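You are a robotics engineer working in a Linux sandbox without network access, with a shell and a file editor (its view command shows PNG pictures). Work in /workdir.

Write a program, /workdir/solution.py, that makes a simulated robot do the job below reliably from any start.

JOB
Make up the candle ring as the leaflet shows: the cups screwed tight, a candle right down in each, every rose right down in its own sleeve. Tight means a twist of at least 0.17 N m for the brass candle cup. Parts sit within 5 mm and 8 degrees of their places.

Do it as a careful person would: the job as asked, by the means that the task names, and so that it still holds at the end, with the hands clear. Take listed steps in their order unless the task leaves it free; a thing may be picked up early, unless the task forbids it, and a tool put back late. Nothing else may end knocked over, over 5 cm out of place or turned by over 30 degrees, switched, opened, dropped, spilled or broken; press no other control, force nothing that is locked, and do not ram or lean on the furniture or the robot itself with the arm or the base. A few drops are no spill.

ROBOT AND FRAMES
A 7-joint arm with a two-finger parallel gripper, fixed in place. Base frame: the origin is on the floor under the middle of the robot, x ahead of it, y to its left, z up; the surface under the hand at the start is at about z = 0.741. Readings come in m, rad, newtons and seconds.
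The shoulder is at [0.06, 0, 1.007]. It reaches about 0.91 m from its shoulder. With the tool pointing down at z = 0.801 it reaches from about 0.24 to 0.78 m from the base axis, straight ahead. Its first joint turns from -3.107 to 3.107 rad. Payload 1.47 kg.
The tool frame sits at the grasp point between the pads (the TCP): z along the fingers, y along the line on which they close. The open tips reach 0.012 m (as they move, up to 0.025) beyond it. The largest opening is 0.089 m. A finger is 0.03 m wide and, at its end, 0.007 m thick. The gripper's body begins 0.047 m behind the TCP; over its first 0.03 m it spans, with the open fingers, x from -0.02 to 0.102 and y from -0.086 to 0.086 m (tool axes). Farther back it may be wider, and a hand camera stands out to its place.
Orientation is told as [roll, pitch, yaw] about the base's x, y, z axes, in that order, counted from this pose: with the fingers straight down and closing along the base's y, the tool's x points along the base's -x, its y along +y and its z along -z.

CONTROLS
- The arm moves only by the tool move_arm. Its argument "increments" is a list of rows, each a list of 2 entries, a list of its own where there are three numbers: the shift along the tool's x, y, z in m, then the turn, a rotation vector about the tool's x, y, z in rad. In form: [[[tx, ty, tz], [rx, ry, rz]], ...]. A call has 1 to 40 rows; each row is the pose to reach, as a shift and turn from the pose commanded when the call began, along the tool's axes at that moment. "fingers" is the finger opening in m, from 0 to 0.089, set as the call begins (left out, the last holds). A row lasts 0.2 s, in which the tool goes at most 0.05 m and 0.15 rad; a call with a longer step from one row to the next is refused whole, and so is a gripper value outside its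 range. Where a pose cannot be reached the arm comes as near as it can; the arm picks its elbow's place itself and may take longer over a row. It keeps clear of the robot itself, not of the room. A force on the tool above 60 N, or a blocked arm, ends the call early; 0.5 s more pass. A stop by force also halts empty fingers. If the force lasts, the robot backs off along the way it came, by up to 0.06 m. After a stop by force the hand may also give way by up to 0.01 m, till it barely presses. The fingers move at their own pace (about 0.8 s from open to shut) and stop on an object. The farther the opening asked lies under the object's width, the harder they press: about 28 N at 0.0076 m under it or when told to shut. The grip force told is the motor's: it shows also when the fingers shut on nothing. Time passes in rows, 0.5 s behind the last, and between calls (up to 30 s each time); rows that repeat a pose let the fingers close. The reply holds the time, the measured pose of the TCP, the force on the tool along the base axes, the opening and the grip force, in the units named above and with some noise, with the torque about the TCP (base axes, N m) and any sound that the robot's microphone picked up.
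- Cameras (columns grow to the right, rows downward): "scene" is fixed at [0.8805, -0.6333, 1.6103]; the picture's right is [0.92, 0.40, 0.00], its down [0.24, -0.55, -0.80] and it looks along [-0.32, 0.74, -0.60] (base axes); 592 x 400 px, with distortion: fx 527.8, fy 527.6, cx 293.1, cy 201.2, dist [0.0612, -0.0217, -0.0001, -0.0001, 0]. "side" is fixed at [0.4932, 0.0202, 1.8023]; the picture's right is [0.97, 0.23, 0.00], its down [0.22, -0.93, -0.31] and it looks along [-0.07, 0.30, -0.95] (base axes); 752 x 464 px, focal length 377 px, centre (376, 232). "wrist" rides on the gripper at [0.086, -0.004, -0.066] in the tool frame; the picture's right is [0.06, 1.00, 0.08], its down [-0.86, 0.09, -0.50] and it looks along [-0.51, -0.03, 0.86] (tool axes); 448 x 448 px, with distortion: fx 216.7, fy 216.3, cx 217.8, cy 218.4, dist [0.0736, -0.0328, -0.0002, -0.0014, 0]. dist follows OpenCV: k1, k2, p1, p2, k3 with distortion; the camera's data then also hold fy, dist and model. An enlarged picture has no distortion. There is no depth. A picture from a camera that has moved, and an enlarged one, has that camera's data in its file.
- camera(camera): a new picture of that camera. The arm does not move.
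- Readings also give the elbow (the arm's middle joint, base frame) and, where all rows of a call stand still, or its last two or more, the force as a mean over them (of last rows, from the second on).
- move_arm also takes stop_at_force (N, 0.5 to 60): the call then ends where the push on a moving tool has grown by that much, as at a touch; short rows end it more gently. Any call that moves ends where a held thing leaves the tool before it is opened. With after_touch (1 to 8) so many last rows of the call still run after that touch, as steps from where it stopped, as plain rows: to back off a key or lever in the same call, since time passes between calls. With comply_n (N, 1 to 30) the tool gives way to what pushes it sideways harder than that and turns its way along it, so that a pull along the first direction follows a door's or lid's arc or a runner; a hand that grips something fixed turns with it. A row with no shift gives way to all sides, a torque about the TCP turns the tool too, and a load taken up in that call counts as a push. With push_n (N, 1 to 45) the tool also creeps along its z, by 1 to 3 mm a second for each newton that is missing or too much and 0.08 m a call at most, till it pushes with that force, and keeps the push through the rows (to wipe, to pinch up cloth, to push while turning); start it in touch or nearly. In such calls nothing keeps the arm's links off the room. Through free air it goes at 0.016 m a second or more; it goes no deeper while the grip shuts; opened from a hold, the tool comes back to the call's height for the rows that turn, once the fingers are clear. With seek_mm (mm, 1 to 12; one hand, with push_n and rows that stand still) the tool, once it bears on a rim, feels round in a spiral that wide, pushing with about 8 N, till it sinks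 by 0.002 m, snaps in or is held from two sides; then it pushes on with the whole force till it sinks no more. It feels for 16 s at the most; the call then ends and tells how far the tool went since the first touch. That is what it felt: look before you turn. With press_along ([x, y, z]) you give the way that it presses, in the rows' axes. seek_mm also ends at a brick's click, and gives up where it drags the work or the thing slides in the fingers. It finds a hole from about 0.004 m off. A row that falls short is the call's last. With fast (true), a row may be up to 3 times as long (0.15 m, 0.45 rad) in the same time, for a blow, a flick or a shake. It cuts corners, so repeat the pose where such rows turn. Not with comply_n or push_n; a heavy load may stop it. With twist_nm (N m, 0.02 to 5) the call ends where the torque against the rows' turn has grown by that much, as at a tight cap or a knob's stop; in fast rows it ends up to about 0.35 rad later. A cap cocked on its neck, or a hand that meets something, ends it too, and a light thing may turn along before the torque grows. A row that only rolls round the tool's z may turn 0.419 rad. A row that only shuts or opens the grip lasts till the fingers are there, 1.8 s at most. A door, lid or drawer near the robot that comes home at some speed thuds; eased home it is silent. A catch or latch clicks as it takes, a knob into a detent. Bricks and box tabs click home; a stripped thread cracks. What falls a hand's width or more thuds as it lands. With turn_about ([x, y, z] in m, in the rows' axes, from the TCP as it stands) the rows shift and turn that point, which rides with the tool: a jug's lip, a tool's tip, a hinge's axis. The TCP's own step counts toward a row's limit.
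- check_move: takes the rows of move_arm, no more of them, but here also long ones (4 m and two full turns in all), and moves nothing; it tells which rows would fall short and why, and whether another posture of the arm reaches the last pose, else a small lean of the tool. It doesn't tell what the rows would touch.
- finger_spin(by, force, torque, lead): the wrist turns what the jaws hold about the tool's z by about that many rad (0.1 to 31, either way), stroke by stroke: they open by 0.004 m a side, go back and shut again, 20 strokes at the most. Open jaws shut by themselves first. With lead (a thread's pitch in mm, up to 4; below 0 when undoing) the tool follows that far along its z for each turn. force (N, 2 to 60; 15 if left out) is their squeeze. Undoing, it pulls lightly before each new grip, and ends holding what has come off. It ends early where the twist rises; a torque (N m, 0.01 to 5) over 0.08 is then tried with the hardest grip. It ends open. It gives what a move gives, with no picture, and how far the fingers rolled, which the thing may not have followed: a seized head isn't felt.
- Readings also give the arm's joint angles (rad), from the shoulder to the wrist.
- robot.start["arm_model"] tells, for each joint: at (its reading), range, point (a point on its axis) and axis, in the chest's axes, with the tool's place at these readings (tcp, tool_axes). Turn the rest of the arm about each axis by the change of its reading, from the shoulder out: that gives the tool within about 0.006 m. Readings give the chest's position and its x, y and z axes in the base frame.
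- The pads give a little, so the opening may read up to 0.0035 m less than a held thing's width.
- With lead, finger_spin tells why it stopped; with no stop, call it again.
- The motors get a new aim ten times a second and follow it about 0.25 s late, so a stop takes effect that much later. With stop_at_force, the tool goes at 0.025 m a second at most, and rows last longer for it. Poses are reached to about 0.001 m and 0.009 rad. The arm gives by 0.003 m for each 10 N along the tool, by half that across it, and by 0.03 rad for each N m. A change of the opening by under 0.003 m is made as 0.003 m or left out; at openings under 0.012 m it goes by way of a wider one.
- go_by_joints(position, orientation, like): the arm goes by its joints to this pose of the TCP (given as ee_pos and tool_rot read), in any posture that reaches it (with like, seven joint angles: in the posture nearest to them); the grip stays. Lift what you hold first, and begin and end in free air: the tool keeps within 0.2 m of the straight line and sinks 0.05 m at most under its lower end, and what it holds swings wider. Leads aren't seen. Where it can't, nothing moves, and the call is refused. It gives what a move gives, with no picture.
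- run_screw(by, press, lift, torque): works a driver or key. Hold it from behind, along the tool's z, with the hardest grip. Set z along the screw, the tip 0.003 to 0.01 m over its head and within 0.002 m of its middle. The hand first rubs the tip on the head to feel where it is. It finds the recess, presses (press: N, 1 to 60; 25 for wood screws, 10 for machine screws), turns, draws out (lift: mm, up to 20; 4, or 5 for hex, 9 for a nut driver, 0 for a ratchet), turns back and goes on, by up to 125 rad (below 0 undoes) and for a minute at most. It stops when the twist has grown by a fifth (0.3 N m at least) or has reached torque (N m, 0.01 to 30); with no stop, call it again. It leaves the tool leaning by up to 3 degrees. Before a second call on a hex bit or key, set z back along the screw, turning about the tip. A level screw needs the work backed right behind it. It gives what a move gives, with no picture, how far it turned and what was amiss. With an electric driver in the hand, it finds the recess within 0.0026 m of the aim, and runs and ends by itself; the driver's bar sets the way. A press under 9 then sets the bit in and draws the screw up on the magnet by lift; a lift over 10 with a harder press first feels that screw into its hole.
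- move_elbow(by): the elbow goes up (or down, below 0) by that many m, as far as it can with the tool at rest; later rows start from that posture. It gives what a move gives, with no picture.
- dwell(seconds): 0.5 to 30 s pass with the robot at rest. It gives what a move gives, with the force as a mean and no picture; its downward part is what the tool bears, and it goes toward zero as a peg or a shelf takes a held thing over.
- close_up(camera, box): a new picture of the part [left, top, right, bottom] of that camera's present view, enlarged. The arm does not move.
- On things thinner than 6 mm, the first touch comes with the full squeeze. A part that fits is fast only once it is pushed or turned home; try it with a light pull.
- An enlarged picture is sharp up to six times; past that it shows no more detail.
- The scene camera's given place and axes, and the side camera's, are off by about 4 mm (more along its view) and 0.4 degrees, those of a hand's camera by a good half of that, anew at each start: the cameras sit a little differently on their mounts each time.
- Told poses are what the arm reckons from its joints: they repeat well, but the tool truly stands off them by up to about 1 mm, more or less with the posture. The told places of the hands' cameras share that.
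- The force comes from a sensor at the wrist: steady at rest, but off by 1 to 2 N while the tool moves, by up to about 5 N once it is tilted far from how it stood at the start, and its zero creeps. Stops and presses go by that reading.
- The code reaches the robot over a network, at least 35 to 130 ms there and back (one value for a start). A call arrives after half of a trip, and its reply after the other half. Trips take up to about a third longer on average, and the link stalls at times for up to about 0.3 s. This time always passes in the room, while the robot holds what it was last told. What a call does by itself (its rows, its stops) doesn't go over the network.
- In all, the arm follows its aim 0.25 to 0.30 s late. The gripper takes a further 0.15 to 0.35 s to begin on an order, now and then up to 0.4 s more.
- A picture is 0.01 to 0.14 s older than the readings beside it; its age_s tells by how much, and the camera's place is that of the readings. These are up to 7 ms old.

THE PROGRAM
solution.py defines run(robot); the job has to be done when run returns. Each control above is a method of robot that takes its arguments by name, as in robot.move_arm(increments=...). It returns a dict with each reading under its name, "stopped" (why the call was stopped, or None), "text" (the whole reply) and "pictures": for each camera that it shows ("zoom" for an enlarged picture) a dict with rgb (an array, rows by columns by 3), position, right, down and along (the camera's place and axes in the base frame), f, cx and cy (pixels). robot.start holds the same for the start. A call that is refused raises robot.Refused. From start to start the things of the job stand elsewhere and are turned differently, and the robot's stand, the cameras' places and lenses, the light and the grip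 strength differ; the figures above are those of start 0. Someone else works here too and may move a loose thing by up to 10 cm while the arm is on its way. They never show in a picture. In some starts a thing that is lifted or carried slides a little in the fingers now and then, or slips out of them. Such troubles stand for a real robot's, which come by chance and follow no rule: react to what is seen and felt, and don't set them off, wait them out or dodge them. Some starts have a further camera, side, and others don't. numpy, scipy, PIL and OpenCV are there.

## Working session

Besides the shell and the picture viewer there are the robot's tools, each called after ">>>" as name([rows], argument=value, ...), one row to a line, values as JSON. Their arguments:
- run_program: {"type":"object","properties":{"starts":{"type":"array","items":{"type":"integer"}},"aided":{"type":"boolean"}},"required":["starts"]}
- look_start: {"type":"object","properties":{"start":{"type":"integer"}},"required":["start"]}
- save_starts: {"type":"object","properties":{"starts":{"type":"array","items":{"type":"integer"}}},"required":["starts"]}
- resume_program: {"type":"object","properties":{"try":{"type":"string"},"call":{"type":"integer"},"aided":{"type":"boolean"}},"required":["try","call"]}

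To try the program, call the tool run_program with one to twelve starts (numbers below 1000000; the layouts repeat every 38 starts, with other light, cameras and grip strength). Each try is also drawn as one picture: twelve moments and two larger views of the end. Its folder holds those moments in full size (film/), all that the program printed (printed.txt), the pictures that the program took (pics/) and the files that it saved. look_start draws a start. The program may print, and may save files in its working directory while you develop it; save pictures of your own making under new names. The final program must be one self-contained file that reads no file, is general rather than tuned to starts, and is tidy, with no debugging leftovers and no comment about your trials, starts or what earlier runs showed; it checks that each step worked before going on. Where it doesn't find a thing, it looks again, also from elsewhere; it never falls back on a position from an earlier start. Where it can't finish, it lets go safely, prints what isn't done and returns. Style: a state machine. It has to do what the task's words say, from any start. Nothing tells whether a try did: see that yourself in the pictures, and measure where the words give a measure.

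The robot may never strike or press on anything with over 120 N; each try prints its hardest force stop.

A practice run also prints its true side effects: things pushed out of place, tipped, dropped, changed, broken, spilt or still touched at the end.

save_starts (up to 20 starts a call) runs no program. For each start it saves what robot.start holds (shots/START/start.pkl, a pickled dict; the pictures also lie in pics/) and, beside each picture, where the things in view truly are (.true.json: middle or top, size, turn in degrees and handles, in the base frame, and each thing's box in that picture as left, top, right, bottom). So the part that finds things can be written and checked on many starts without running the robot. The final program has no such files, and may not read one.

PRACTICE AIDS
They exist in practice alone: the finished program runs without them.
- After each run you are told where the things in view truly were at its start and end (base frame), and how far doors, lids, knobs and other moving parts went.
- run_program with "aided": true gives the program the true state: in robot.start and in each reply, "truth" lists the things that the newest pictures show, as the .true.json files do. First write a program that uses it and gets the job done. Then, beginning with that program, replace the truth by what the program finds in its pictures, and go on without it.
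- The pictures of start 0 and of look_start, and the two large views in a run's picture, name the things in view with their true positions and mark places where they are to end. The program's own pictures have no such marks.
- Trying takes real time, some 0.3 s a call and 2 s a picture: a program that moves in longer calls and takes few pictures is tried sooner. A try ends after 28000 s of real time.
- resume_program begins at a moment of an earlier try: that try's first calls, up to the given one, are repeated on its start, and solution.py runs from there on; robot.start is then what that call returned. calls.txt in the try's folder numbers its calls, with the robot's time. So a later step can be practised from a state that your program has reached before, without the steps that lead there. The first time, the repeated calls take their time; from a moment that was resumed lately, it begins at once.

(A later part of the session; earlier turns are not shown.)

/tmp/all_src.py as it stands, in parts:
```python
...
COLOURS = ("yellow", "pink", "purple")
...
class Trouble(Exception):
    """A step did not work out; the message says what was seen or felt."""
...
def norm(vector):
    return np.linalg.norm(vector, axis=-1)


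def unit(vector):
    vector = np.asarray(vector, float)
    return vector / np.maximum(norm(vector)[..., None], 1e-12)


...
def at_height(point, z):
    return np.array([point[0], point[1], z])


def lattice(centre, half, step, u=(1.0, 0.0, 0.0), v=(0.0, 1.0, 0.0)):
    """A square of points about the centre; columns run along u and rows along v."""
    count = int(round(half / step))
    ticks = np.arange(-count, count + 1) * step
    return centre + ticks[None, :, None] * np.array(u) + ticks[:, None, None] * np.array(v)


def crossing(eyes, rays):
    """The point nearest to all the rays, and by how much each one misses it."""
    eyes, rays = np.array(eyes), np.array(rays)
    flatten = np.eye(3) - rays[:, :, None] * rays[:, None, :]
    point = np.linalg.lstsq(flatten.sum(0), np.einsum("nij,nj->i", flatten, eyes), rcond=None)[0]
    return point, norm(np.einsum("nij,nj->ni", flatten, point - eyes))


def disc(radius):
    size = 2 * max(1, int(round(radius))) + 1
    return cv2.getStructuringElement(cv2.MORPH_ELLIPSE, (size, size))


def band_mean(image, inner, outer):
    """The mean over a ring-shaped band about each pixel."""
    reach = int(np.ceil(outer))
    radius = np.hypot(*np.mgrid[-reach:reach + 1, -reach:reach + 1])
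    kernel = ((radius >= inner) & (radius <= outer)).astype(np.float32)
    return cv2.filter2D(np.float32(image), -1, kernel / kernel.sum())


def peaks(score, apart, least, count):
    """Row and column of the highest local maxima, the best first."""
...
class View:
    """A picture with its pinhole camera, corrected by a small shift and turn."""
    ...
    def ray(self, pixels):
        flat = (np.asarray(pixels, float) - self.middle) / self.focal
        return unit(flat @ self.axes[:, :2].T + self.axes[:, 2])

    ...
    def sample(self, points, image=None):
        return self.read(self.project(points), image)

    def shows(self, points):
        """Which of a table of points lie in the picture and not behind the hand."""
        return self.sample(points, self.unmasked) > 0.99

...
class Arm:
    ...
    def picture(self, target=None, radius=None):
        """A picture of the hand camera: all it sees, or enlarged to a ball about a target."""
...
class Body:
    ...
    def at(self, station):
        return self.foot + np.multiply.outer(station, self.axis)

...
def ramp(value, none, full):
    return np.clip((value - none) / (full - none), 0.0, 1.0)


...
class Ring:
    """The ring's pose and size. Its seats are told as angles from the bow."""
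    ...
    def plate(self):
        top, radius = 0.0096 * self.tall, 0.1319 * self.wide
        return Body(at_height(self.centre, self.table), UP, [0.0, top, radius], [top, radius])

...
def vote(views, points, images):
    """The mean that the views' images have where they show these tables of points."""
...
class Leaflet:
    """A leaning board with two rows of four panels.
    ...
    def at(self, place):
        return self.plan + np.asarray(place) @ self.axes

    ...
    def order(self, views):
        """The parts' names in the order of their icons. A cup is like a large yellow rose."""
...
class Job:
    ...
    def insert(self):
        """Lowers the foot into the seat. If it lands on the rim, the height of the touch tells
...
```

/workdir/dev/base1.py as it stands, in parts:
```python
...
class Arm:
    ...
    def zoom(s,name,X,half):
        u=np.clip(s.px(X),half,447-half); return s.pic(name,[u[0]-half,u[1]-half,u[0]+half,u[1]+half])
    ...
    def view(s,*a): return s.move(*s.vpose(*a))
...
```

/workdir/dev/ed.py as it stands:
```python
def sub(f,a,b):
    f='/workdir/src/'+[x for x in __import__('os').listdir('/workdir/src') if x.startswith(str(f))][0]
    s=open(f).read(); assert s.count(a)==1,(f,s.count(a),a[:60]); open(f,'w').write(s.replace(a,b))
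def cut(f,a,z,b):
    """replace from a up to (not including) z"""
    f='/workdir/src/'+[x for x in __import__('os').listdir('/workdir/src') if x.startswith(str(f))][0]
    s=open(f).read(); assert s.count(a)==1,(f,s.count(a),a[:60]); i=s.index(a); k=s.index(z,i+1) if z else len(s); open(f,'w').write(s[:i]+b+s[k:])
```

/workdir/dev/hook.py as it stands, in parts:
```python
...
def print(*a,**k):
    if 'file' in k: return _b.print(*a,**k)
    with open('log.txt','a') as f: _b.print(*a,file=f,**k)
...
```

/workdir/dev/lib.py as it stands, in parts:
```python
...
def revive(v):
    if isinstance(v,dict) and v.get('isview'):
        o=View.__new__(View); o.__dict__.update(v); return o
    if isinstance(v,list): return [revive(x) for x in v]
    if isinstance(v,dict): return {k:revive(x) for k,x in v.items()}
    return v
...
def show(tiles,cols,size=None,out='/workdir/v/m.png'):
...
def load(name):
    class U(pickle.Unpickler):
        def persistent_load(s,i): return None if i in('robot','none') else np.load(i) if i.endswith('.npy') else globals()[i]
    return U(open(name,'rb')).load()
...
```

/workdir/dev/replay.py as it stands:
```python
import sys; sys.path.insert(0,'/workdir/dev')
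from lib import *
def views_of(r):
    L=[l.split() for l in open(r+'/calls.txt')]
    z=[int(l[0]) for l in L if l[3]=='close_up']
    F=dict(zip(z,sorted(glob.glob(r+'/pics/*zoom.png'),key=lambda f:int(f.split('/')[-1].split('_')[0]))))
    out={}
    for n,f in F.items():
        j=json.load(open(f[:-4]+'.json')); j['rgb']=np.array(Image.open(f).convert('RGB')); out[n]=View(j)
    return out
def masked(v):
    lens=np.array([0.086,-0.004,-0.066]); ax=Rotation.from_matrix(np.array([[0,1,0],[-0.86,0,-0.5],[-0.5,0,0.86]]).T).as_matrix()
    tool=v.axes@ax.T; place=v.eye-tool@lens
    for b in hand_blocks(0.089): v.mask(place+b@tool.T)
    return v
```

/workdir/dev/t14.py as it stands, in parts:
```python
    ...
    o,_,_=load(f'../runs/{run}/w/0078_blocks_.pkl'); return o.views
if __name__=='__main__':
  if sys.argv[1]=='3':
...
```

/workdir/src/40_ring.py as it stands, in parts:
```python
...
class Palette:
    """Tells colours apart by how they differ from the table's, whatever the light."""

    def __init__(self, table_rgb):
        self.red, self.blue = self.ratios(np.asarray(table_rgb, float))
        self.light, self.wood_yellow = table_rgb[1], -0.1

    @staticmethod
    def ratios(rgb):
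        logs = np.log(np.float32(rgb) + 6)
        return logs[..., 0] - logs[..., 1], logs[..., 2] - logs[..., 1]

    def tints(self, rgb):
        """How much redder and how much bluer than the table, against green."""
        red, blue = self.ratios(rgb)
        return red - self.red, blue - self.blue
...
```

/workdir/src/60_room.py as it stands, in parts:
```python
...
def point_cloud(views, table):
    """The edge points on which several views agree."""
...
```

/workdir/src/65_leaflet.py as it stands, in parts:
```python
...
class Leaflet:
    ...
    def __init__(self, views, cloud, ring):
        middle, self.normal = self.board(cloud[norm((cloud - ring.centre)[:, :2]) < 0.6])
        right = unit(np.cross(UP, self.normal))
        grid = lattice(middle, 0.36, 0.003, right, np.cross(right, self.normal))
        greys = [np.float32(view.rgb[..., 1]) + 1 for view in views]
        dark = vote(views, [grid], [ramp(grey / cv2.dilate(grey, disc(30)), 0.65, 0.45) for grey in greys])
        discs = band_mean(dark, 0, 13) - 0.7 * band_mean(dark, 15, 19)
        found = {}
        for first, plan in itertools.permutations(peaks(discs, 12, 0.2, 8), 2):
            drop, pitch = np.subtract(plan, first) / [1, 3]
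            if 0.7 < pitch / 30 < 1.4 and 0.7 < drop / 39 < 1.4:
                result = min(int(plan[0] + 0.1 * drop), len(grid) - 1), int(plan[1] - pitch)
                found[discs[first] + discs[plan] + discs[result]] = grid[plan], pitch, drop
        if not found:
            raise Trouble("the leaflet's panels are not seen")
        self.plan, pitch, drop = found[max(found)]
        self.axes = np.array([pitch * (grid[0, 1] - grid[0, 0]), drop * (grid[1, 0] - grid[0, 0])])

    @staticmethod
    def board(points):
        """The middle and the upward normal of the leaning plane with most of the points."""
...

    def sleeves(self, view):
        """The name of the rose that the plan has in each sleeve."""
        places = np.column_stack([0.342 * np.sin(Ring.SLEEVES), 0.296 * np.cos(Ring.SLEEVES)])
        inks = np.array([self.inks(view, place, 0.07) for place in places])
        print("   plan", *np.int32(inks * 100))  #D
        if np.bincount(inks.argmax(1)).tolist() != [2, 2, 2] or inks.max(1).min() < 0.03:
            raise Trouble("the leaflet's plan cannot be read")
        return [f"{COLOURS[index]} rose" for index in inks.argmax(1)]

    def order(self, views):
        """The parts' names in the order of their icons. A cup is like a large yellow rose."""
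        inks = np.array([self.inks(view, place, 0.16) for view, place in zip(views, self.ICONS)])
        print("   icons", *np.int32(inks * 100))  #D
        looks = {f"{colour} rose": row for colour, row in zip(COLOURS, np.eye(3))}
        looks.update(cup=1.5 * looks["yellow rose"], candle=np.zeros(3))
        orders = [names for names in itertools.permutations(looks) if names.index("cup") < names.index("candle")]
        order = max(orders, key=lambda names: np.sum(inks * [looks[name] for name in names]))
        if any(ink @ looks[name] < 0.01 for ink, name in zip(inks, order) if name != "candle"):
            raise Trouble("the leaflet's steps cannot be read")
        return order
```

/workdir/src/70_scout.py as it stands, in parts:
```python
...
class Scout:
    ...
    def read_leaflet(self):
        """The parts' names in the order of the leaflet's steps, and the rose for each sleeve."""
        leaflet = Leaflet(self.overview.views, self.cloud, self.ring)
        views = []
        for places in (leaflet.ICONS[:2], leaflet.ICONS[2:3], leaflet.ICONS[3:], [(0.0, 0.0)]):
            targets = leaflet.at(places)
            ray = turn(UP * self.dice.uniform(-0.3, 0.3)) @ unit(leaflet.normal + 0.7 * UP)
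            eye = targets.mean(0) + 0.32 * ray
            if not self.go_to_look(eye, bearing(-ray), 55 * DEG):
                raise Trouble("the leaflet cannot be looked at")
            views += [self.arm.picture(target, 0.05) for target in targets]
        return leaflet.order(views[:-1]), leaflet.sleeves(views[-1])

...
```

```bash
cd /workdir && sed -n 1,39p src/60_room.py; grep -n "def vote" -A14 src/*.py; cat > dev/lf0.py <<'E'
import sys; sys.path.insert(0,'/workdir/dev')
from replay import *
os.makedirs('/tmp/lf',exist_ok=True)
class R: pass
def prep(r):
    out='/tmp/lf/'+os.path.basename(r)+'.pkl'
    if os.path.exists(out): return
    L=[l.split() for l in open(r+'/calls.txt')]
    z=[int(l[0]) for l in L if l[3]=='close_up']
    fs=sorted(glob.glob(r+'/pics/*zoom.png'),key=lambda f:int(f.split('/')[-1].split('_')[0]))
    k=next(i for i in range(28,len(z)) if z[i]+1==z[i+1])
    def V(f):
        j=json.load(open(f[:-4]+'.json')); j['rgb']=np.array(Image.open(f).convert('RGB')); return masked(View(j))
    vs=[V(f) for f in fs[:k+6]]
    f0=vs[k-1].focal; i=k
    while abs(vs[i-1].focal-f0)<1: i-=1
    sweep=vs[i:k]; ringv=vs[max(i-10,0):i]
    c,_=crossing([v.eye for v in ringv],[v.ray(np.array(v.rgb.shape[:2])/2) for v in ringv])
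    table=np.median([v.eye[2] for v in sweep])-0.43
    cloud=point_cloud(sweep,table)
    d=lambda v:dict(v.__dict__,isview=True)
    pickle.dump(dict(sweep=[d(v) for v in sweep],close=[d(v) for v in vs[k:]],centre=c,table=table,cloud=cloud),open(out,'wb'))
    print(r,len(sweep),c,table,len(cloud),flush=True)
for r in sys.argv[1:]:
    try: prep(r)
    except Exception as e: print(r,'ERR',repr(e))
E
time python dev/lf0.py runs/034_start37 runs/034_start36; ls runs | tr '\n' ' '
```

```text
# ---------------------------------------------------------------- the room

def fine_detail(view):
    """A view's local contrast at half size, with a fourth channel that is 1 where it is valid."""
    logs = np.log(cv2.pyrDown(np.float32(view.rgb)) + 15)
    valid = cv2.erode(view.unmasked[::2, ::2] * (logs.max(2) > 2.8), disc(2))
    return np.dstack([np.tanh(6 * (logs - cv2.GaussianBlur(logs, (0, 0), 2.0))), np.float32(valid)])


def edge_points(view, others, table):
    """The edges of a view that stand above the table, found by sweeping a level plane through the others."""
    own, details = fine_detail(view), [fine_detail(other) for other in others]
    size = len(own)
    corners = view.middle + np.array([[-50, -50], [50, -50], [50, 50], [-50, 50]])
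    nearness = np.arange(0.7, 10.0, 0.06)
    costs = np.empty((len(nearness), size, size), np.float32)
    for index, near in enumerate(nearness):
        plane = view.on_level(corners, view.eye[2] - 1 / near)
        total, count = 0.15, 0.5
        for other, detail in zip(others, details):
            warp = cv2.getPerspectiveTransform(np.float32(other.project(plane) / 2), np.float32(corners / 2))
            warped = cv2.warpPerspective(detail, warp, (size, size))
            unlike = cv2.blur(cv2.transform(cv2.absdiff(warped, own), np.array([[1, 1, 1, 0]]) / 3), (5, 5))
            total, count = total + np.minimum(unlike, 0.45) * warped[..., 3], count + warped[..., 3]
        costs[index] = total / count
    grey = cv2.pyrDown(view.rgb)
    rows, columns = np.nonzero((cv2.Canny(grey, 25, 50) > 0) * own[..., 3])
    costs = costs[:, rows, columns]
    best = costs.argmin(0)
    rival = np.where(np.abs(np.arange(len(nearness))[:, None] - best) > 4, costs, 1.0).min(0)
    heights = view.eye[2] - 1 / nearness - table
    flat = costs[np.argsort(np.abs(heights))[:3]].min(0)
    sure = (costs.min(0) < np.minimum(0.8 * rival, 0.6 * flat)) & (heights[best] > 0.025)
    rays = view.ray(2 * np.column_stack([columns, rows])[sure])
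    return view.eye - rays / rays[:, 2:] / nearness[best[sure], None]


src/50_parts.py:370:def vote(views, points, images):
src/50_parts.py-371-    """The mean that the views' images have where they show these tables of points."""
src/50_parts.py-372-    total, count = 0.0, 0.5
src/50_parts.py-373-    for view, image in zip(views, images):
src/50_parts.py-374-        shown = np.all([view.shows(table) for table in points], 0)
src/50_parts.py-375-        total = total + shown * np.min([view.sample(table, image) for table in points], 0)
src/50_parts.py-376-        count = count + shown
src/50_parts.py-377-    return np.float32(total / count)
src/50_parts.py-378-
src/50_parts.py-379-
src/50_parts.py-380-class Overview:
src/50_parts.py-381-    """What a sweep of pictures shows on the table."""
src/50_parts.py-382-
src/50_parts.py-383-    STEP = 0.003
src/50_parts.py-384-
runs/034_start37 21 [0.4246 0.3456 0.9546] 0.8686 13906
runs/034_start36 21 [ 0.4842 -0.1479  0.8322] 0.7372000000000001 14797
010_start0 011_start0 012_start0 012_start1 013_start0 013_start10 013_start11 013_start12 013_start16 013_start17 013_start2 013_start3 013_start4 013_start6 013_start7 013_start9 014_start17 015_start10 015_start12 015_start13 015_start2 015_start3 015_start4 015_start5 015_start7 015_start8 015_start9 016_start0 017_start1 017_start11 018_start1 018_start11 019_start11 020_start11 021_start11 022_start2 022_start7 023_start3 023_start8 024_start3 025_start0 025_start2 025_start3 025_start4 025_start5 025_start6 026_start2 026_start4 026_start7 026_start8 027_start1 027_start10 027_start11 027_start12 027_start13 027_start9 028_start1 028_start10 028_start11 028_start8 029_start13 029_start14 029_start15 029_start16 029_start17 029_start18 029_start19 029_start9 030_start16 031_start38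 031_start40 031_start41 031_start42 031_start43 031_start44 031_start46 031_start48 031_start49 031_start50 032_start20 032_start21 032_start22 032_start23 032_start24 032_start25 033_start39 033_start45 033_start47 033_start51 033_start52 033_start53 033_start54 033_start55 033_start56 033_start62 034_start26 034_start27 034_start28 034_start29 034_start30 034_start31 034_start32 034_start33 034_start34 034_start35 034_start36 034_start37 035_start34 036_start34 037_start34 038_start27 039_start27 
real	0m24.431s
user	0m24.464s
sys	0m0.182s
```

```bash
cd /workdir && A=$(ls -d runs/025_* runs/026_start7 runs/026_start8 runs/027_* runs/029_start1[4-9] runs/031_*); B=$(ls -d runs/032_* runs/033_* runs/034_*); export OMP_NUM_THREADS=1; (python dev/lf0.py $A > /tmp/a.log 2>&1 &  python dev/lf0.py $B > /tmp/b.log 2>&1; wait); cat /tmp/a.log /tmp/b.log | grep -c .; grep ERR /tmp/a.log /tmp/b.log; ls /tmp/lf | wc -l
```

```text
56
58
```

```bash
cd /workdir && cat > dev/lf1.py <<'E'
import sys; sys.path.insert(0,'/workdir/dev')
from lib import *
class R: pass
def get(f):
    D=revive(pickle.load(open(f,'rb'))); r=R(); r.centre=at_height(D['centre'],D['table']+0.072); r.table=D['table']; return D,r
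if __name__=='__main__':
  T=[]
  for f in sorted(glob.glob('/tmp/lf/*.pkl')):
    D,r=get(f)
    try: L=Leaflet(D['sweep'],D['cloud'],r)
    except Exception as e: print(f,repr(e)); continue
    print(f[8:-4],'n',L.normal.round(2),'plan h %.3f'%(L.plan[2]-r.table),'axes',norm(L.axes).round(3),'ratio %.2f'%(norm(L.axes)[1]/norm(L.axes)[0]), 'd %.2f'%norm((L.at((-1.5,-.5))-r.centre)[:2]))
    if '37' in f or '36' in f:
        g=lattice(L.at((-1.5,-0.6)),0.3,0.001,unit(L.axes[0]),unit(L.axes[1]))
        T.append(np.dstack([vote(D['sweep'],[g],[v.rgb[...,c] for v in D['sweep']]) for c in range(3)]))
  show(T,2)
E
python dev/lf1.py
```

```text
025_start0 n [-0.47 -0.72  0.51] plan h 0.066 axes [0.087 0.12 ] ratio 1.38 d 0.29
025_start2 n [-0.61 -0.64  0.47] plan h 0.060 axes [0.092 0.114] ratio 1.24 d 0.29
025_start3 n [-0.86  0.13  0.49] plan h 0.067 axes [0.094 0.132] ratio 1.40 d 0.29
025_start4 n [-0.88  0.13  0.46] plan h 0.062 axes [0.109 0.135] ratio 1.24 d 0.29
025_start5 n [-0.51 -0.67  0.54] plan h 0.060 axes [0.089 0.111] ratio 1.25 d 0.28
025_start6 n [-0.61 -0.65  0.46] plan h 0.067 axes [0.102 0.123] ratio 1.21 d 0.26
026_start7 n [-0.65 -0.56  0.51] plan h 0.057 axes [0.09  0.117] ratio 1.30 d 0.26
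026_start8 n [-0.85 -0.18  0.5 ] plan h 0.053 axes [0.093 0.111] ratio 1.19 d 0.23
027_start1 n [-0.61 -0.59  0.54] plan h 0.066 axes [0.104 0.123] ratio 1.18 d 0.35
027_start10 n [-0.89 -0.05  0.44] plan h 0.057 axes [0.097 0.126] ratio 1.30 d 0.23
027_start11 n [-0.62 -0.58  0.53] plan h 0.069 axes [0.098 0.123] ratio 1.26 d 0.27
027_start12 n [-0.83  0.3   0.46] plan h 0.058 axes [0.109 0.123] ratio 1.13 d 0.29
027_start13 n [-0.53 -0.65  0.54] plan h 0.049 axes [0.093 0.114] ratio 1.23 d 0.27
027_start9 n [-0.83 -0.2   0.52] plan h 0.063 axes [0.111 0.114] ratio 1.03 d 0.32
029_start14 n [-0.39 -0.79  0.47] plan h 0.068 axes [0.101 0.123] ratio 1.22 d 0.29
029_start15 n [-0.85 -0.13  0.5 ] plan h 0.059 axes [0.095 0.114] ratio 1.20 d 0.32
029_start16 n [-0.82 -0.28  0.5 ] plan h 0.067 axes [0.098 0.129] ratio 1.32 d 0.33
029_start17 n [-0.72 -0.43  0.54] plan h 0.053 axes [0.089 0.111] ratio 1.25 d 0.25
029_start18 n [-0.86  0.06  0.5 ] plan h 0.063 axes [0.09  0.123] ratio 1.37 d 0.26
029_start19 n [-0.78 -0.36  0.51] plan h 0.053 axes [0.105 0.111] ratio 1.06 d 0.32
031_start38 n [-0.48 -0.74  0.48] plan h 0.060 axes [0.089 0.126] ratio 1.42 d 0.29
031_start40 n [-0.61 -0.64  0.46] plan h 0.058 axes [0.092 0.114] ratio 1.24 d 0.30
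031_start41 n [-0.86  0.14  0.48] plan h 0.066 axes [0.094 0.132] ratio 1.40 d 0.29
031_start42 n [-0.87  0.13  0.47] plan h 0.067 axes [0.108 0.129] ratio 1.19 d 0.29
031_start43 n [-0.51 -0.69  0.52] plan h 0.057 axes [0.089 0.114] ratio 1.28 d 0.29
031_start44 n [-0.61 -0.65  0.46] plan h 0.066 axes [0.101 0.123] ratio 1.22 d 0.27
031_start46 n [-0.85 -0.18  0.5 ] plan h 0.056 axes [0.094 0.117] ratio 1.24 d 0.24
031_start48 n [-0.89 -0.04  0.45] plan h 0.058 axes [0.097 0.123] ratio 1.27 d 0.23
031_start49 n [-0.61 -0.58  0.54] plan h 0.059 axes [0.098 0.123] ratio 1.26 d 0.28
031_start50 n [-0.83  0.3   0.47] plan h 0.064 axes [0.109 0.12 ] ratio 1.10 d 0.30
032_start20 n [-0.84 -0.22  0.5 ] plan h 0.061 axes [0.093 0.117] ratio 1.26 d 0.26
032_start21 n [-0.86  0.09  0.5 ] plan h 0.066 axes [0.106 0.135] ratio 1.27 d 0.27
032_start22 n [-0.85 -0.2   0.48] plan h 0.065 axes [0.105 0.126] ratio 1.20 d 0.31
032_start23 n [-0.75 -0.41  0.52] plan h 0.067 axes [0.098 0.132] ratio 1.35 d 0.28
032_start24 n [-0.61 -0.64  0.47] plan h 0.070 axes [0.109 0.132] ratio 1.21 d 0.30
032_start25 n [-0.86  0.05  0.5 ] plan h 0.063 axes [0.099 0.126] ratio 1.27 d 0.26
033_start39 n [-0.6  -0.6   0.54] plan h 0.062 axes [0.103 0.129] ratio 1.25 d 0.35
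033_start45 n [-0.65 -0.56  0.52] plan h 0.060 axes [0.09  0.117] ratio 1.30 d 0.27
033_start47 n [-0.82 -0.22  0.52] plan h 0.062 axes [0.111 0.12 ] ratio 1.08 d 0.32
033_start51 n [-0.53 -0.65  0.54] plan h 0.053 axes [0.093 0.114] ratio 1.23 d 0.28
033_start52 n [-0.39 -0.79  0.47] plan h 0.064 axes [0.101 0.126] ratio 1.25 d 0.29
033_start53 n [-0.85 -0.14  0.5 ] plan h 0.052 axes [0.096 0.117] ratio 1.22 d 0.32
033_start54 n [-0.82 -0.28  0.5 ] plan h 0.067 axes [0.098 0.129] ratio 1.32 d 0.34
033_start55 n [-0.72 -0.43  0.54] plan h 0.054 axes [0.09  0.111] ratio 1.23 d 0.25
033_start56 n [-0.86  0.06  0.51] plan h 0.065 axes [0.089 0.123] ratio 1.38 d 0.26
033_start62 n [-0.61 -0.64  0.47] plan h 0.069 axes [0.11  0.132] ratio 1.20 d 0.31
034_start26 n [-0.83 -0.29  0.48] plan h 0.054 axes [0.095 0.111] ratio 1.17 d 0.27
034_start27 n [-0.87  0.    0.49] plan h 0.057 axes [0.1  0.12] ratio 1.20 d 0.27
034_start28 n [-0.59 -0.61  0.52] plan h 0.055 axes [0.088 0.111] ratio 1.26 d 0.28
034_start29 n [-0.55 -0.65  0.52] plan h 0.060 axes [0.114 0.123] ratio 1.08 d 0.27
034_start30 n [-0.84 -0.18  0.51] plan h 0.061 axes [0.096 0.114] ratio 1.19 d 0.28
034_start31 n [-0.86 -0.15  0.49] plan h 0.065 axes [0.102 0.12 ] ratio 1.18 d 0.32
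034_start32 n [-0.74 -0.44  0.5 ] plan h 0.056 axes [0.093 0.114] ratio 1.23 d 0.26
034_start33 n [-0.72 -0.49  0.49] plan h 0.066 axes [0.107 0.123] ratio 1.15 d 0.31
034_start34 n [-0.82 -0.27  0.5 ] plan h 0.061 axes [0.099 0.117] ratio 1.18 d 0.32
034_start35 n [-0.69 -0.52  0.5 ] plan h 0.063 axes [0.106 0.129] ratio 1.22 d 0.26
034_start36 n [-0.86  0.08  0.5 ] plan h 0.060 axes [0.1   0.123] ratio 1.23 d 0.27
034_start37 n [-0.52 -0.71  0.47] plan h 0.063 axes [0.113 0.156] ratio 1.38 d 0.33
```

View /workdir/v/m.png

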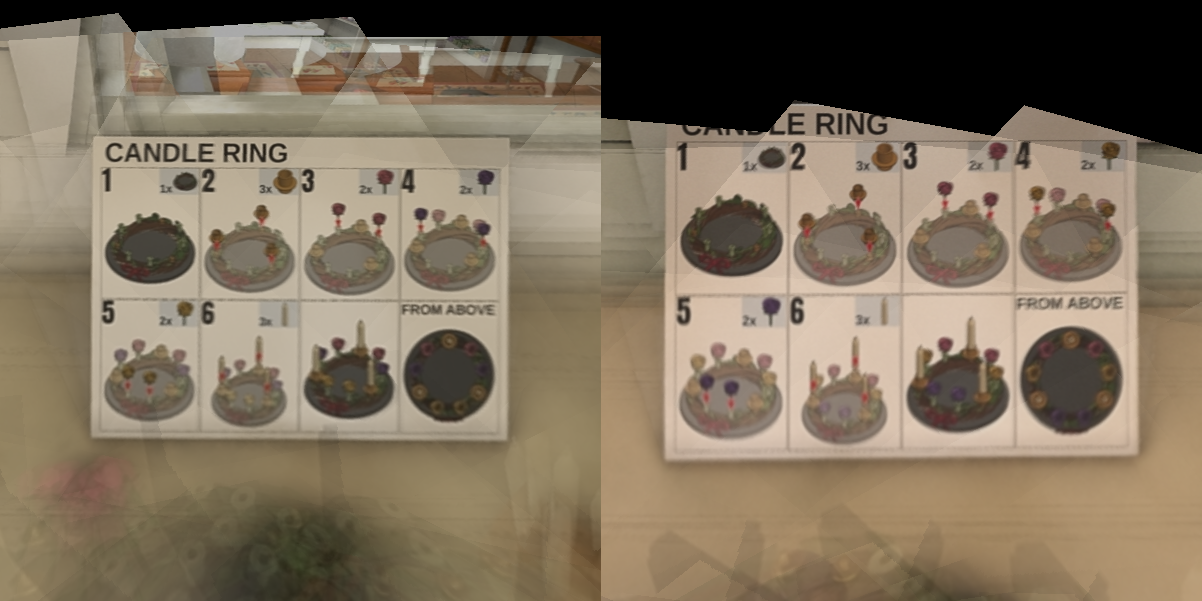

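```bash
cd /workdir && cat > /tmp/e.py <<'E'
import sys; sys.path.insert(0,'/workdir/dev')
from ed import *
cut('65','        greys = [np.float32','    @staticmethod','''        greys = [np.float32(view.rgb[..., 1]) + 1 for view in views]
        dark = vote(views, [grid], [ramp(grey / cv2.dilate(grey, disc(30)), 0.65, 0.45) for grey in greys])
        discs = np.max([band_mean(dark, 0, r) - 0.7 * band_mean(dark, 1.1 * r, 1.4 * r) for r in range(9, 21)], 0)
        found = {}
        for first, plan in itertools.permutations(peaks(discs, 12, 0.2, 10), 2):
            drop, pitch = np.subtract(plan, first) / [1, 3]
            if 0.7 < pitch / 33 < 1.4 and 0.9 < drop / pitch < 1.6:
                result = min(int(plan[0] + 0.1 * drop), len(grid) - 1), int(plan[1] - pitch)
                found[discs[first] + discs[plan] + discs[result]] = grid[plan], pitch, drop
        if not found:
            raise Trouble("the leaflet's panels are not seen")
        self.plan, pitch, drop = found[max(found)]
        self.axes = np.array([pitch * (grid[0, 1] - grid[0, 0]), drop * (grid[1, 0] - grid[0, 0])])
        self.scores = sorted(found)[::-1][:2]  #D

''')
E
python /tmp/e.py; cat > dev/lf2.py <<'E'
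from lf1 import *
T=[];P=[]
for f in sorted(glob.glob('/tmp/lf/*.pkl')):
    D,r=get(f)
    L=Leaflet(D['sweep'],D['cloud'],r)
    print(f[8:-4],'h %.3f'%(L.plan[2]-r.table),norm(L.axes).round(3),'ratio %.2f'%(norm(L.axes)[1]/norm(L.axes)[0]),np.round(L.scores,2),end=' | ' if len(T)%2==0 else '\n')
    g=lattice(L.at((-1.5,-0.5)),2.25,0.005,*L.axes)[130:-210]
    T.append(np.dstack([vote(D['sweep'],[g],[v.rgb[...,c] for v in D['sweep']]) for c in range(3)]))
    P.append(D['close'][-1].sample(lattice(L.plan,0.065,0.001,*unit(L.axes))))
M=np.mean(T,0)*1.3
for p in L.ICONS+[(0,0),(-3,-1)]: cv2.circle(M,(int(450+(p[0]+1.5)*200),int(320+(p[1]+.5)*200)),3,(255,0,0),-1)
show([M],1); show(P,10,out='/workdir/v/n.png')
E
cd dev && python lf2.py
```

```text
025_start0 h 0.066 [0.087 0.123] ratio 1.41 [2.53 1.54] | 025_start2 h 0.060 [0.092 0.114] ratio 1.24 [2.53 1.36]
025_start3 h 0.067 [0.094 0.132] ratio 1.40 [2.52 1.7 ] | 025_start4 h 0.062 [0.109 0.135] ratio 1.24 [2.51 0.97]
025_start5 h 0.060 [0.089 0.111] ratio 1.25 [2.53] | 025_start6 h 0.067 [0.102 0.123] ratio 1.21 [2.4]
026_start7 h 0.057 [0.09  0.117] ratio 1.30 [2.55] | 026_start8 h 0.053 [0.093 0.111] ratio 1.19 [2.48]
027_start1 h 0.066 [0.104 0.123] ratio 1.18 [2.5  0.69] | 027_start10 h 0.057 [0.097 0.126] ratio 1.30 [2.44]
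027_start11 h 0.069 [0.098 0.123] ratio 1.26 [2.54] | 027_start12 h 0.058 [0.109 0.123] ratio 1.13 [2.38 1.5 ]
027_start13 h 0.049 [0.093 0.114] ratio 1.23 [2.53 0.98] | 027_start9 h 0.060 [0.111 0.12 ] ratio 1.08 [2.28 1.77]
029_start14 h 0.068 [0.1   0.123] ratio 1.23 [2.42] | 029_start15 h 0.062 [0.095 0.111] ratio 1.17 [2.5]
029_start16 h 0.067 [0.098 0.129] ratio 1.32 [2.48] | 029_start17 h 0.053 [0.089 0.111] ratio 1.25 [2.52]
029_start18 h 0.063 [0.09  0.126] ratio 1.40 [2.57 1.28] | 029_start19 h 0.053 [0.105 0.111] ratio 1.06 [2.31 1.61]
031_start38 h 0.063 [0.089 0.123] ratio 1.38 [2.56 1.59] | 031_start40 h 0.058 [0.092 0.114] ratio 1.24 [2.53 1.61]
031_start41 h 0.066 [0.093 0.129] ratio 1.39 [2.54 1.76] | 031_start42 h 0.067 [0.108 0.129] ratio 1.19 [2.5]
031_start43 h 0.057 [0.089 0.114] ratio 1.28 [2.56 1.64] | 031_start44 h 0.066 [0.101 0.123] ratio 1.22 [2.47]
031_start46 h 0.056 [0.094 0.117] ratio 1.24 [2.49 0.89] | 031_start48 h 0.058 [0.097 0.123] ratio 1.27 [2.41]
031_start49 h 0.059 [0.098 0.123] ratio 1.26 [2.51 1.06] | 031_start50 h 0.064 [0.109 0.12 ] ratio 1.10 [2.41 1.45]
032_start20 h 0.061 [0.093 0.117] ratio 1.26 [2.47] | 032_start21 h 0.068 [0.106 0.132] ratio 1.25 [2.48 1.18]
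032_start22 h 0.065 [0.105 0.126] ratio 1.20 [2.36] | 032_start23 h 0.067 [0.098 0.129] ratio 1.32 [2.48 1.54]
032_start24 h 0.070 [0.11  0.132] ratio 1.20 [2.41] | 032_start25 h 0.063 [0.098 0.126] ratio 1.29 [2.5]
033_start39 h 0.062 [0.103 0.129] ratio 1.25 [2.48 1.72] | 033_start45 h 0.060 [0.09  0.117] ratio 1.30 [2.52]
033_start47 h 0.062 [0.111 0.12 ] ratio 1.08 [2.36 1.7 ] | 033_start51 h 0.053 [0.093 0.114] ratio 1.23 [2.46]
033_start52 h 0.062 [0.101 0.129] ratio 1.28 [2.38] | 033_start53 h 0.052 [0.096 0.117] ratio 1.22 [2.46]
033_start54 h 0.067 [0.099 0.129] ratio 1.30 [2.52] | 033_start55 h 0.054 [0.09  0.111] ratio 1.23 [2.53]
033_start56 h 0.065 [0.089 0.123] ratio 1.38 [2.5] | 033_start62 h 0.069 [0.11  0.132] ratio 1.20 [2.47]
034_start26 h 0.054 [0.095 0.111] ratio 1.17 [2.48] | 034_start27 h 0.057 [0.1  0.12] ratio 1.20 [2.51 0.97]
034_start28 h 0.055 [0.087 0.111] ratio 1.28 [2.46] | 034_start29 h 0.060 [0.11  0.126] ratio 1.15 [2.24 1.8 ]
034_start30 h 0.061 [0.096 0.114] ratio 1.19 [2.55] | 034_start31 h 0.065 [0.102 0.12 ] ratio 1.18 [2.42]
034_start32 h 0.058 [0.093 0.111] ratio 1.19 [2.51] | 034_start33 h 0.066 [0.106 0.126] ratio 1.19 [2.39]
034_start34 h 0.061 [0.099 0.117] ratio 1.18 [2.24] | 034_start35 h 0.063 [0.106 0.126] ratio 1.19 [2.45 1.24]
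034_start36 h 0.060 [0.1   0.123] ratio 1.23 [2.47] | 034_start37 h 0.076 [0.113 0.141] ratio 1.25 [2.47]
```

View /workdir/v/m.png

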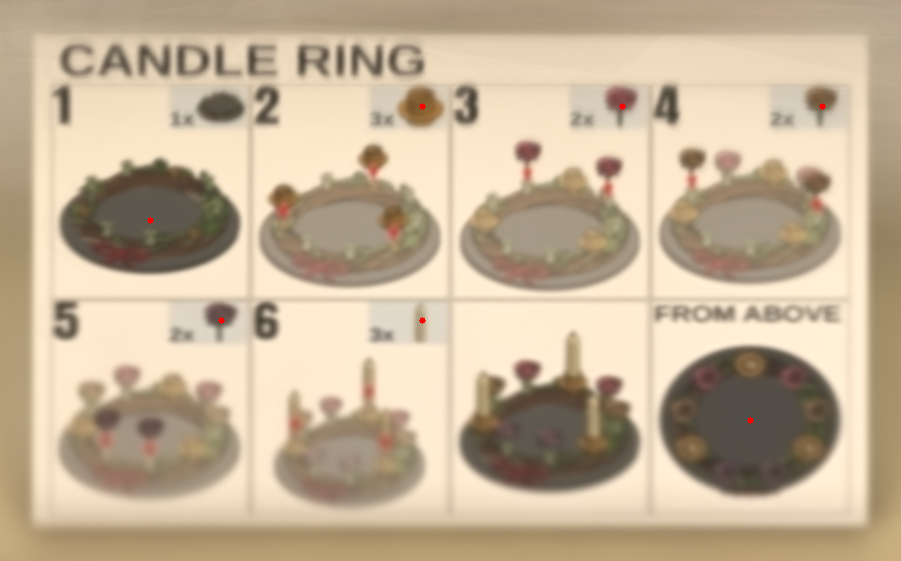

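View /workdir/v/n.png

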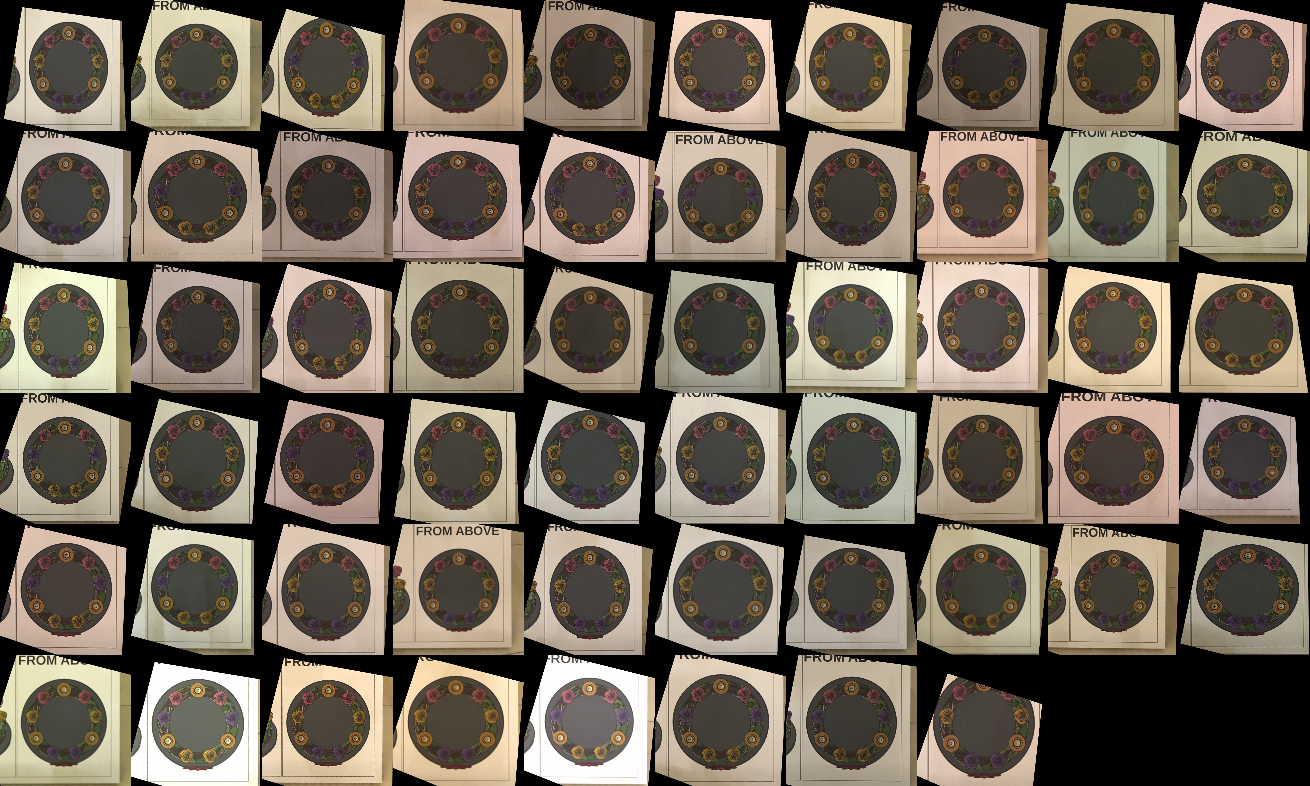

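```bash
cd /workdir && cat > /tmp/e.py <<'E'
import sys; sys.path.insert(0,'/workdir/dev')
from ed import *
cut('65','    def sleeves(self','    def order(self','''    def plate(self, view):
        """The middle and the half axes of the plan's dark plate, as a close view shows it."""
        places = lattice(np.zeros(2), 0.6, 0.01, (1.0, 0.0), (0.0, 1.0))
        grey, shown = view.sample(self.at(places))[..., 1], view.shows(self.at(places))
        dark = ndimage.binary_fill_holes(shown & (grey < np.percentile(grey[shown], (20, 80)).mean()))
        blobs = ndimage.label(ndimage.binary_opening(dark, disc(12)))[0]
        inside = places[blobs == blobs[len(blobs) // 2, len(blobs) // 2]]
        if np.abs(2 * inside.std(0) / self.PLATE - 1).max() > 0.15:
            raise Trouble("the leaflet's plan is not seen whole")
        return inside.mean(0), 2 * inside.std(0)

    def sleeves(self, view):
        """The name of the rose that the plan has in each sleeve. The cups have to show between them."""
        middle, half = self.plate(view)
        angles = np.append(Ring.SLEEVES, Ring.STUDS)
        places = middle + 0.77 * half * np.column_stack([np.sin(angles), np.cos(angles)])
        inks = np.array([self.inks(view, place, 0.055) for place in places])
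        self.last = inks  #D
        roses, cups = np.split(np.take(COLOURS, inks.argmax(1)), [len(Ring.SLEEVES)])
        plain = inks.max(1) > 0.1 + 2 * np.median(inks, 1)
        if not plain.all() or sorted(roses) != sorted(2 * COLOURS) or set(cups) != {"yellow"}:
            raise Trouble("the leaflet's plan cannot be read")
        return [f"{colour} rose" for colour in roses]

''')
sub('65','''    HUES =''','''    PLATE = (0.455, 0.38)
    HUES =''')
sub('65','''        print("   icons", *np.int32(inks * 100))  #D
''','''        self.last_icons = inks  #D
''')
sub('70','views += [self.arm.picture(target, 0.05) for target in targets]','views += [self.arm.picture(target, 0.55 * norm(leaflet.axes).max()) for target in targets]')
E
python /tmp/e.py; cat > dev/lf3.py <<'E'
from lf1 import *
for f in sorted(glob.glob('/tmp/lf/*.pkl')):
    D,r=get(f)
    L=Leaflet(D['sweep'],D['cloud'],r)
    v=D['close'][-1]
    try: o=''.join(n[0] if n[0]=='y' else n[1] if n[0]=='p' else n[1].upper() for n in L.order(D['close'][:-1]))
    except Trouble as e: o=str(e)
    try: m,h=L.plate(v); s=''.join(n[0] if n[0]=='y' else n[1] for n in L.sleeves(v))
    except Trouble as e: s=str(e)
    I=L.last; C=L.last_icons
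    print(f[12:-4],m.round(2),h.round(2),o,s,'min %.2f %.2f sec %.2f'%(I.max(1)[:6].min(),I.max(1)[6:].min(),np.median(I,1).max()),'marg %.2f'%(I.max(1)-2*np.median(I,1)).min(),np.int32(C.max(1)*100),int(np.median(C,1).max()*100))
E
cd dev && python lf3.py
```

```text
start0 [0.03 0.02] [0.45 0.37] UiyuA uyiiyu min 0.42 0.57 sec 0.00 marg 0.42 [32 13 15 11  0] 0
start2 [-0.    0.01] [0.45 0.37] UiyuA uyiiyu min 0.48 0.62 sec 0.00 marg 0.48 [34 14 14 11  1] 0
start3 [-0.02  0.01] [0.45 0.37] UiuyA yuiiuy min 0.62 0.26 sec 0.00 marg 0.26 [34 15 14 15  2] 0
start4 [ 0.   -0.02] [0.45 0.37] UiyuA uyiiyu min 0.52 0.62 sec 0.00 marg 0.52 [29 14 14 12  1] 0
start5 [0.01 0.01] [0.45 0.38] UiyuA uyiiyu min 0.50 0.68 sec 0.00 marg 0.50 [35 14 16 13  1] 0
start6 [-0.01  0.  ] [0.45 0.37] UiyuA uyiiyu min 0.41 0.56 sec 0.00 marg 0.41 [31 12 14 10  1] 0
start7 [-0.02  0.01] [0.45 0.38] UiyuA uyiiyu min 0.62 0.72 sec 0.00 marg 0.62 [33 14 15 14  2] 0
start8 [0.02 0.02] [0.45 0.38] UiuyA yuiiuy min 0.54 0.68 sec 0.00 marg 0.54 [34 14 13 15  2] 0
start1 [0.   0.01] [0.45 0.38] UiyuA uyiiyu min 0.64 0.74 sec 0.00 marg 0.64 [35 15 16 14  2] 0
start10 [0. 0.] [0.46 0.37] UiyuA uyiiyu min 0.48 0.59 sec 0.00 marg 0.48 [30 14 15 12  1] 0
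start11 [-0.    0.02] [0.45 0.37] UiyuA uyiiyu min 0.47 0.57 sec 0.00 marg 0.47 [30 14 14 12  1] 0
start12 [ 0.01 -0.  ] [0.46 0.38] UiuyA yuiiuy min 0.55 0.67 sec 0.00 marg 0.55 [33 15 13 16  1] 0
start13 [0.01 0.01] [0.46 0.37] UiyuA uyiiyu min 0.43 0.49 sec 0.00 marg 0.43 [25 14 12 10  0] 0
start9 [-0.01 -0.01] [0.45 0.37] UiyuA uyiiyu min 0.44 0.59 sec 0.00 marg 0.44 [32 15 14 12  1] 0
start14 [0.   0.01] [0.45 0.37] UiuyA yuiiuy min 0.48 0.59 sec 0.00 marg 0.48 [31 14 11 15  1] 0
start15 [-0.    0.04] [0.45 0.38] UiuyA yuiiuy min 0.60 0.71 sec 0.00 marg 0.60 [33 15 13 16  1] 0
start16 [0.01 0.  ] [0.45 0.38] UiyuA uyiiyu min 0.48 0.64 sec 0.00 marg 0.48 [33 14 15 12  1] 0
start17 [ 0.01 -0.01] [0.45 0.37] UiyuA uyiiyu min 0.57 0.69 sec 0.00 marg 0.57 [32 14 15 13  1] 0
start18 [0.   0.02] [0.45 0.37] UiyuA uyiiyu min 0.60 0.71 sec 0.00 marg 0.60 [31 14 14 13  1] 0
start19 [ 0.01 -0.01] [0.45 0.37] UiyuA uyiiyu min 0.50 0.70 sec 0.00 marg 0.50 [33 14 15 12  1] 0
start38 [-0.02  0.03] [0.45 0.38] UiyuA uyiiyu min 0.53 0.65 sec 0.00 marg 0.53 [34 14 15 13  1] 0
start40 [0.02 0.01] [0.45 0.38] UiyuA uyiiyu min 0.46 0.62 sec 0.00 marg 0.46 [31 13 14 11  1] 0
start41 [0.02 0.01] [0.46 0.38] UiuyA yuiiuy min 0.48 0.63 sec 0.00 marg 0.48 [33 14 12 15  1] 0
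start42 [0.01 0.01] [0.45 0.38] UiyuA uyiiyu min 0.40 0.59 sec 0.00 marg 0.40 [30 12 14 10  0] 0
start43 [0.01 0.02] [0.45 0.38] UiyuA uyiiyu min 0.54 0.66 sec 0.00 marg 0.54 [32 15 15 12  1] 0
start44 [-0.01  0.01] [0.45 0.37] UiyuA uyiiyu min 0.53 0.56 sec 0.00 marg 0.53 [29 14 14 11  1] 0
start46 [-0.01 -0.01] [0.45 0.37] UiuyA yuiiuy min 0.57 0.68 sec 0.00 marg 0.57 [31 14 12 14  1] 0
start48 [-0.01 -0.02] [0.45 0.37] UiyuA uyiiyu min 0.50 0.61 sec 0.00 marg 0.50 [32 14 15 11  1] 0
start49 [-0.01  0.  ] [0.45 0.37] UiyuA uyiiyu min 0.62 0.68 sec 0.00 marg 0.62 [33 15 15 14  2] 0
start50 [-0.    0.01] [0.45 0.38] UiuyA yuiiuy min 0.56 0.63 sec 0.00 marg 0.56 [32 14 13 15  1] 0
start20 [-0.01  0.02] [0.45 0.37] UiuyA yuiiuy min 0.52 0.65 sec 0.00 marg 0.52 [34 14 13 15  2] 0
start21 [0.   0.01] [0.45 0.38] UiyuA uyiiyu min 0.48 0.55 sec 0.00 marg 0.48 [31 15 14 13  0] 0
start22 [-0.    0.01] [0.45 0.37] UiuyA yuiiuy min 0.50 0.60 sec 0.00 marg 0.49 [31 15 12 14  1] 0
start23 [-0.    0.02] [0.45 0.38] UiyuA uyiiyu min 0.60 0.68 sec 0.00 marg 0.60 [34 15 16 14  2] 0
start24 [0.   0.01] [0.45 0.37] UiyuA uyiiyu min 0.54 0.37 sec 0.00 marg 0.37 [33 15 15 13  2] 0
start25 [-0. -0.] [0.45 0.37] UiyuA uyiiyu min 0.44 0.57 sec 0.00 marg 0.44 [29 12 14 11  0] 0
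start39 [0.02 0.02] [0.46 0.37] UiyuA uyiiyu min 0.43 0.60 sec 0.00 marg 0.43 [32 14 15 11  1] 0
start45 [-0.  0.] [0.45 0.38] UiyuA uyiiyu min 0.53 0.65 sec 0.00 marg 0.53 [32 14 15 12  1] 0
start47 [0.01 0.02] [0.45 0.37] UiyuA uyiiyu min 0.46 0.68 sec 0.00 marg 0.46 [33 13 15 12  1] 0
start51 [ 0.   -0.01] [0.45 0.37] UiyuA uyiiyu min 0.60 0.64 sec 0.00 marg 0.60 [32 14 15 13  1] 0
start52 [ 0.01 -0.  ] [0.45 0.36] UiuyA yuiiuy min 0.53 0.61 sec 0.00 marg 0.53 [31 14 13 15  1] 0
start53 [-0.02 -0.02] [0.45 0.37] UiuyA yuiiuy min 0.65 0.72 sec 0.00 marg 0.65 [32 14 14 15  2] 0
start54 [-0.01  0.02] [0.45 0.38] UiyuA uyiiyu min 0.43 0.62 sec 0.00 marg 0.43 [32 13 15 11  1] 0
start55 [0.01 0.  ] [0.45 0.37] UiyuA uyiiyu min 0.52 0.64 sec 0.00 marg 0.52 [29 14 14 12  0] 0
start56 [0.   0.02] [0.45 0.38] UiyuA uyiiyu min 0.54 0.66 sec 0.00 marg 0.54 [34 15 15 14  1] 0
start62 [0.02 0.01] [0.45 0.38] UiyuA uyiiyu min 0.54 0.64 sec 0.00 marg 0.54 [33 14 15 12  1] 0
start26 [-0.  0.] [0.45 0.38] UiyuA uyiiyu min 0.50 0.62 sec 0.00 marg 0.50 [31 14 15 12  1] 0
start27 [-0.01  0.  ] [0.45 0.38] UiuyA yuiiuy min 0.64 0.71 sec 0.00 marg 0.64 [32 15 14 15  1] 0
start28 [0.01 0.01] [0.46 0.37] UiyuA uyiiyu min 0.42 0.64 sec 0.00 marg 0.42 [32 14 15 11  1] 0
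start29 [0.03 0.  ] [0.47 0.36] UiyuA uyiiyu min 0.59 0.63 sec 0.00 marg 0.59 [33 15 15 14  1] 0
start30 [-0.02  0.02] [0.45 0.38] UiyuA uyiiyu min 0.63 0.76 sec 0.00 marg 0.63 [34 14 15 14  1] 0
start31 [0.01 0.03] [0.45 0.38] UiuyA yuiiuy min 0.26 0.83 sec 0.01 marg 0.26 [34 15 13 16  5] 0
start32 [0.01 0.02] [0.45 0.39] UiyuA uyiiyu min 0.56 0.69 sec 0.00 marg 0.56 [35 16 16 14  1] 0
start33 [-0.02  0.01] [0.45 0.37] UiyuA uyiiyu min 0.59 0.75 sec 0.00 marg 0.59 [31 14 14 13  1] 0
start34 [-0.    0.01] [0.45 0.38] UiuyA yuiiuy min 0.48 0.73 sec 0.00 marg 0.48 [33 15 11 15  2] 0
start35 [0.   0.01] [0.45 0.38] UiuyA yuiiuy min 0.54 0.65 sec 0.00 marg 0.54 [33 14 13 15  1] 0
start36 [0.   0.02] [0.45 0.38] UiuyA yuiiuy min 0.45 0.60 sec 0.00 marg 0.45 [31 14 12 14  0] 0
start37 [0.   0.06] [0.46 0.34] UiyuA the leaflet's plan cannot be read min 0.23 0.27 sec 0.00 marg 0.23 [30 14 14 12  1] 0
```

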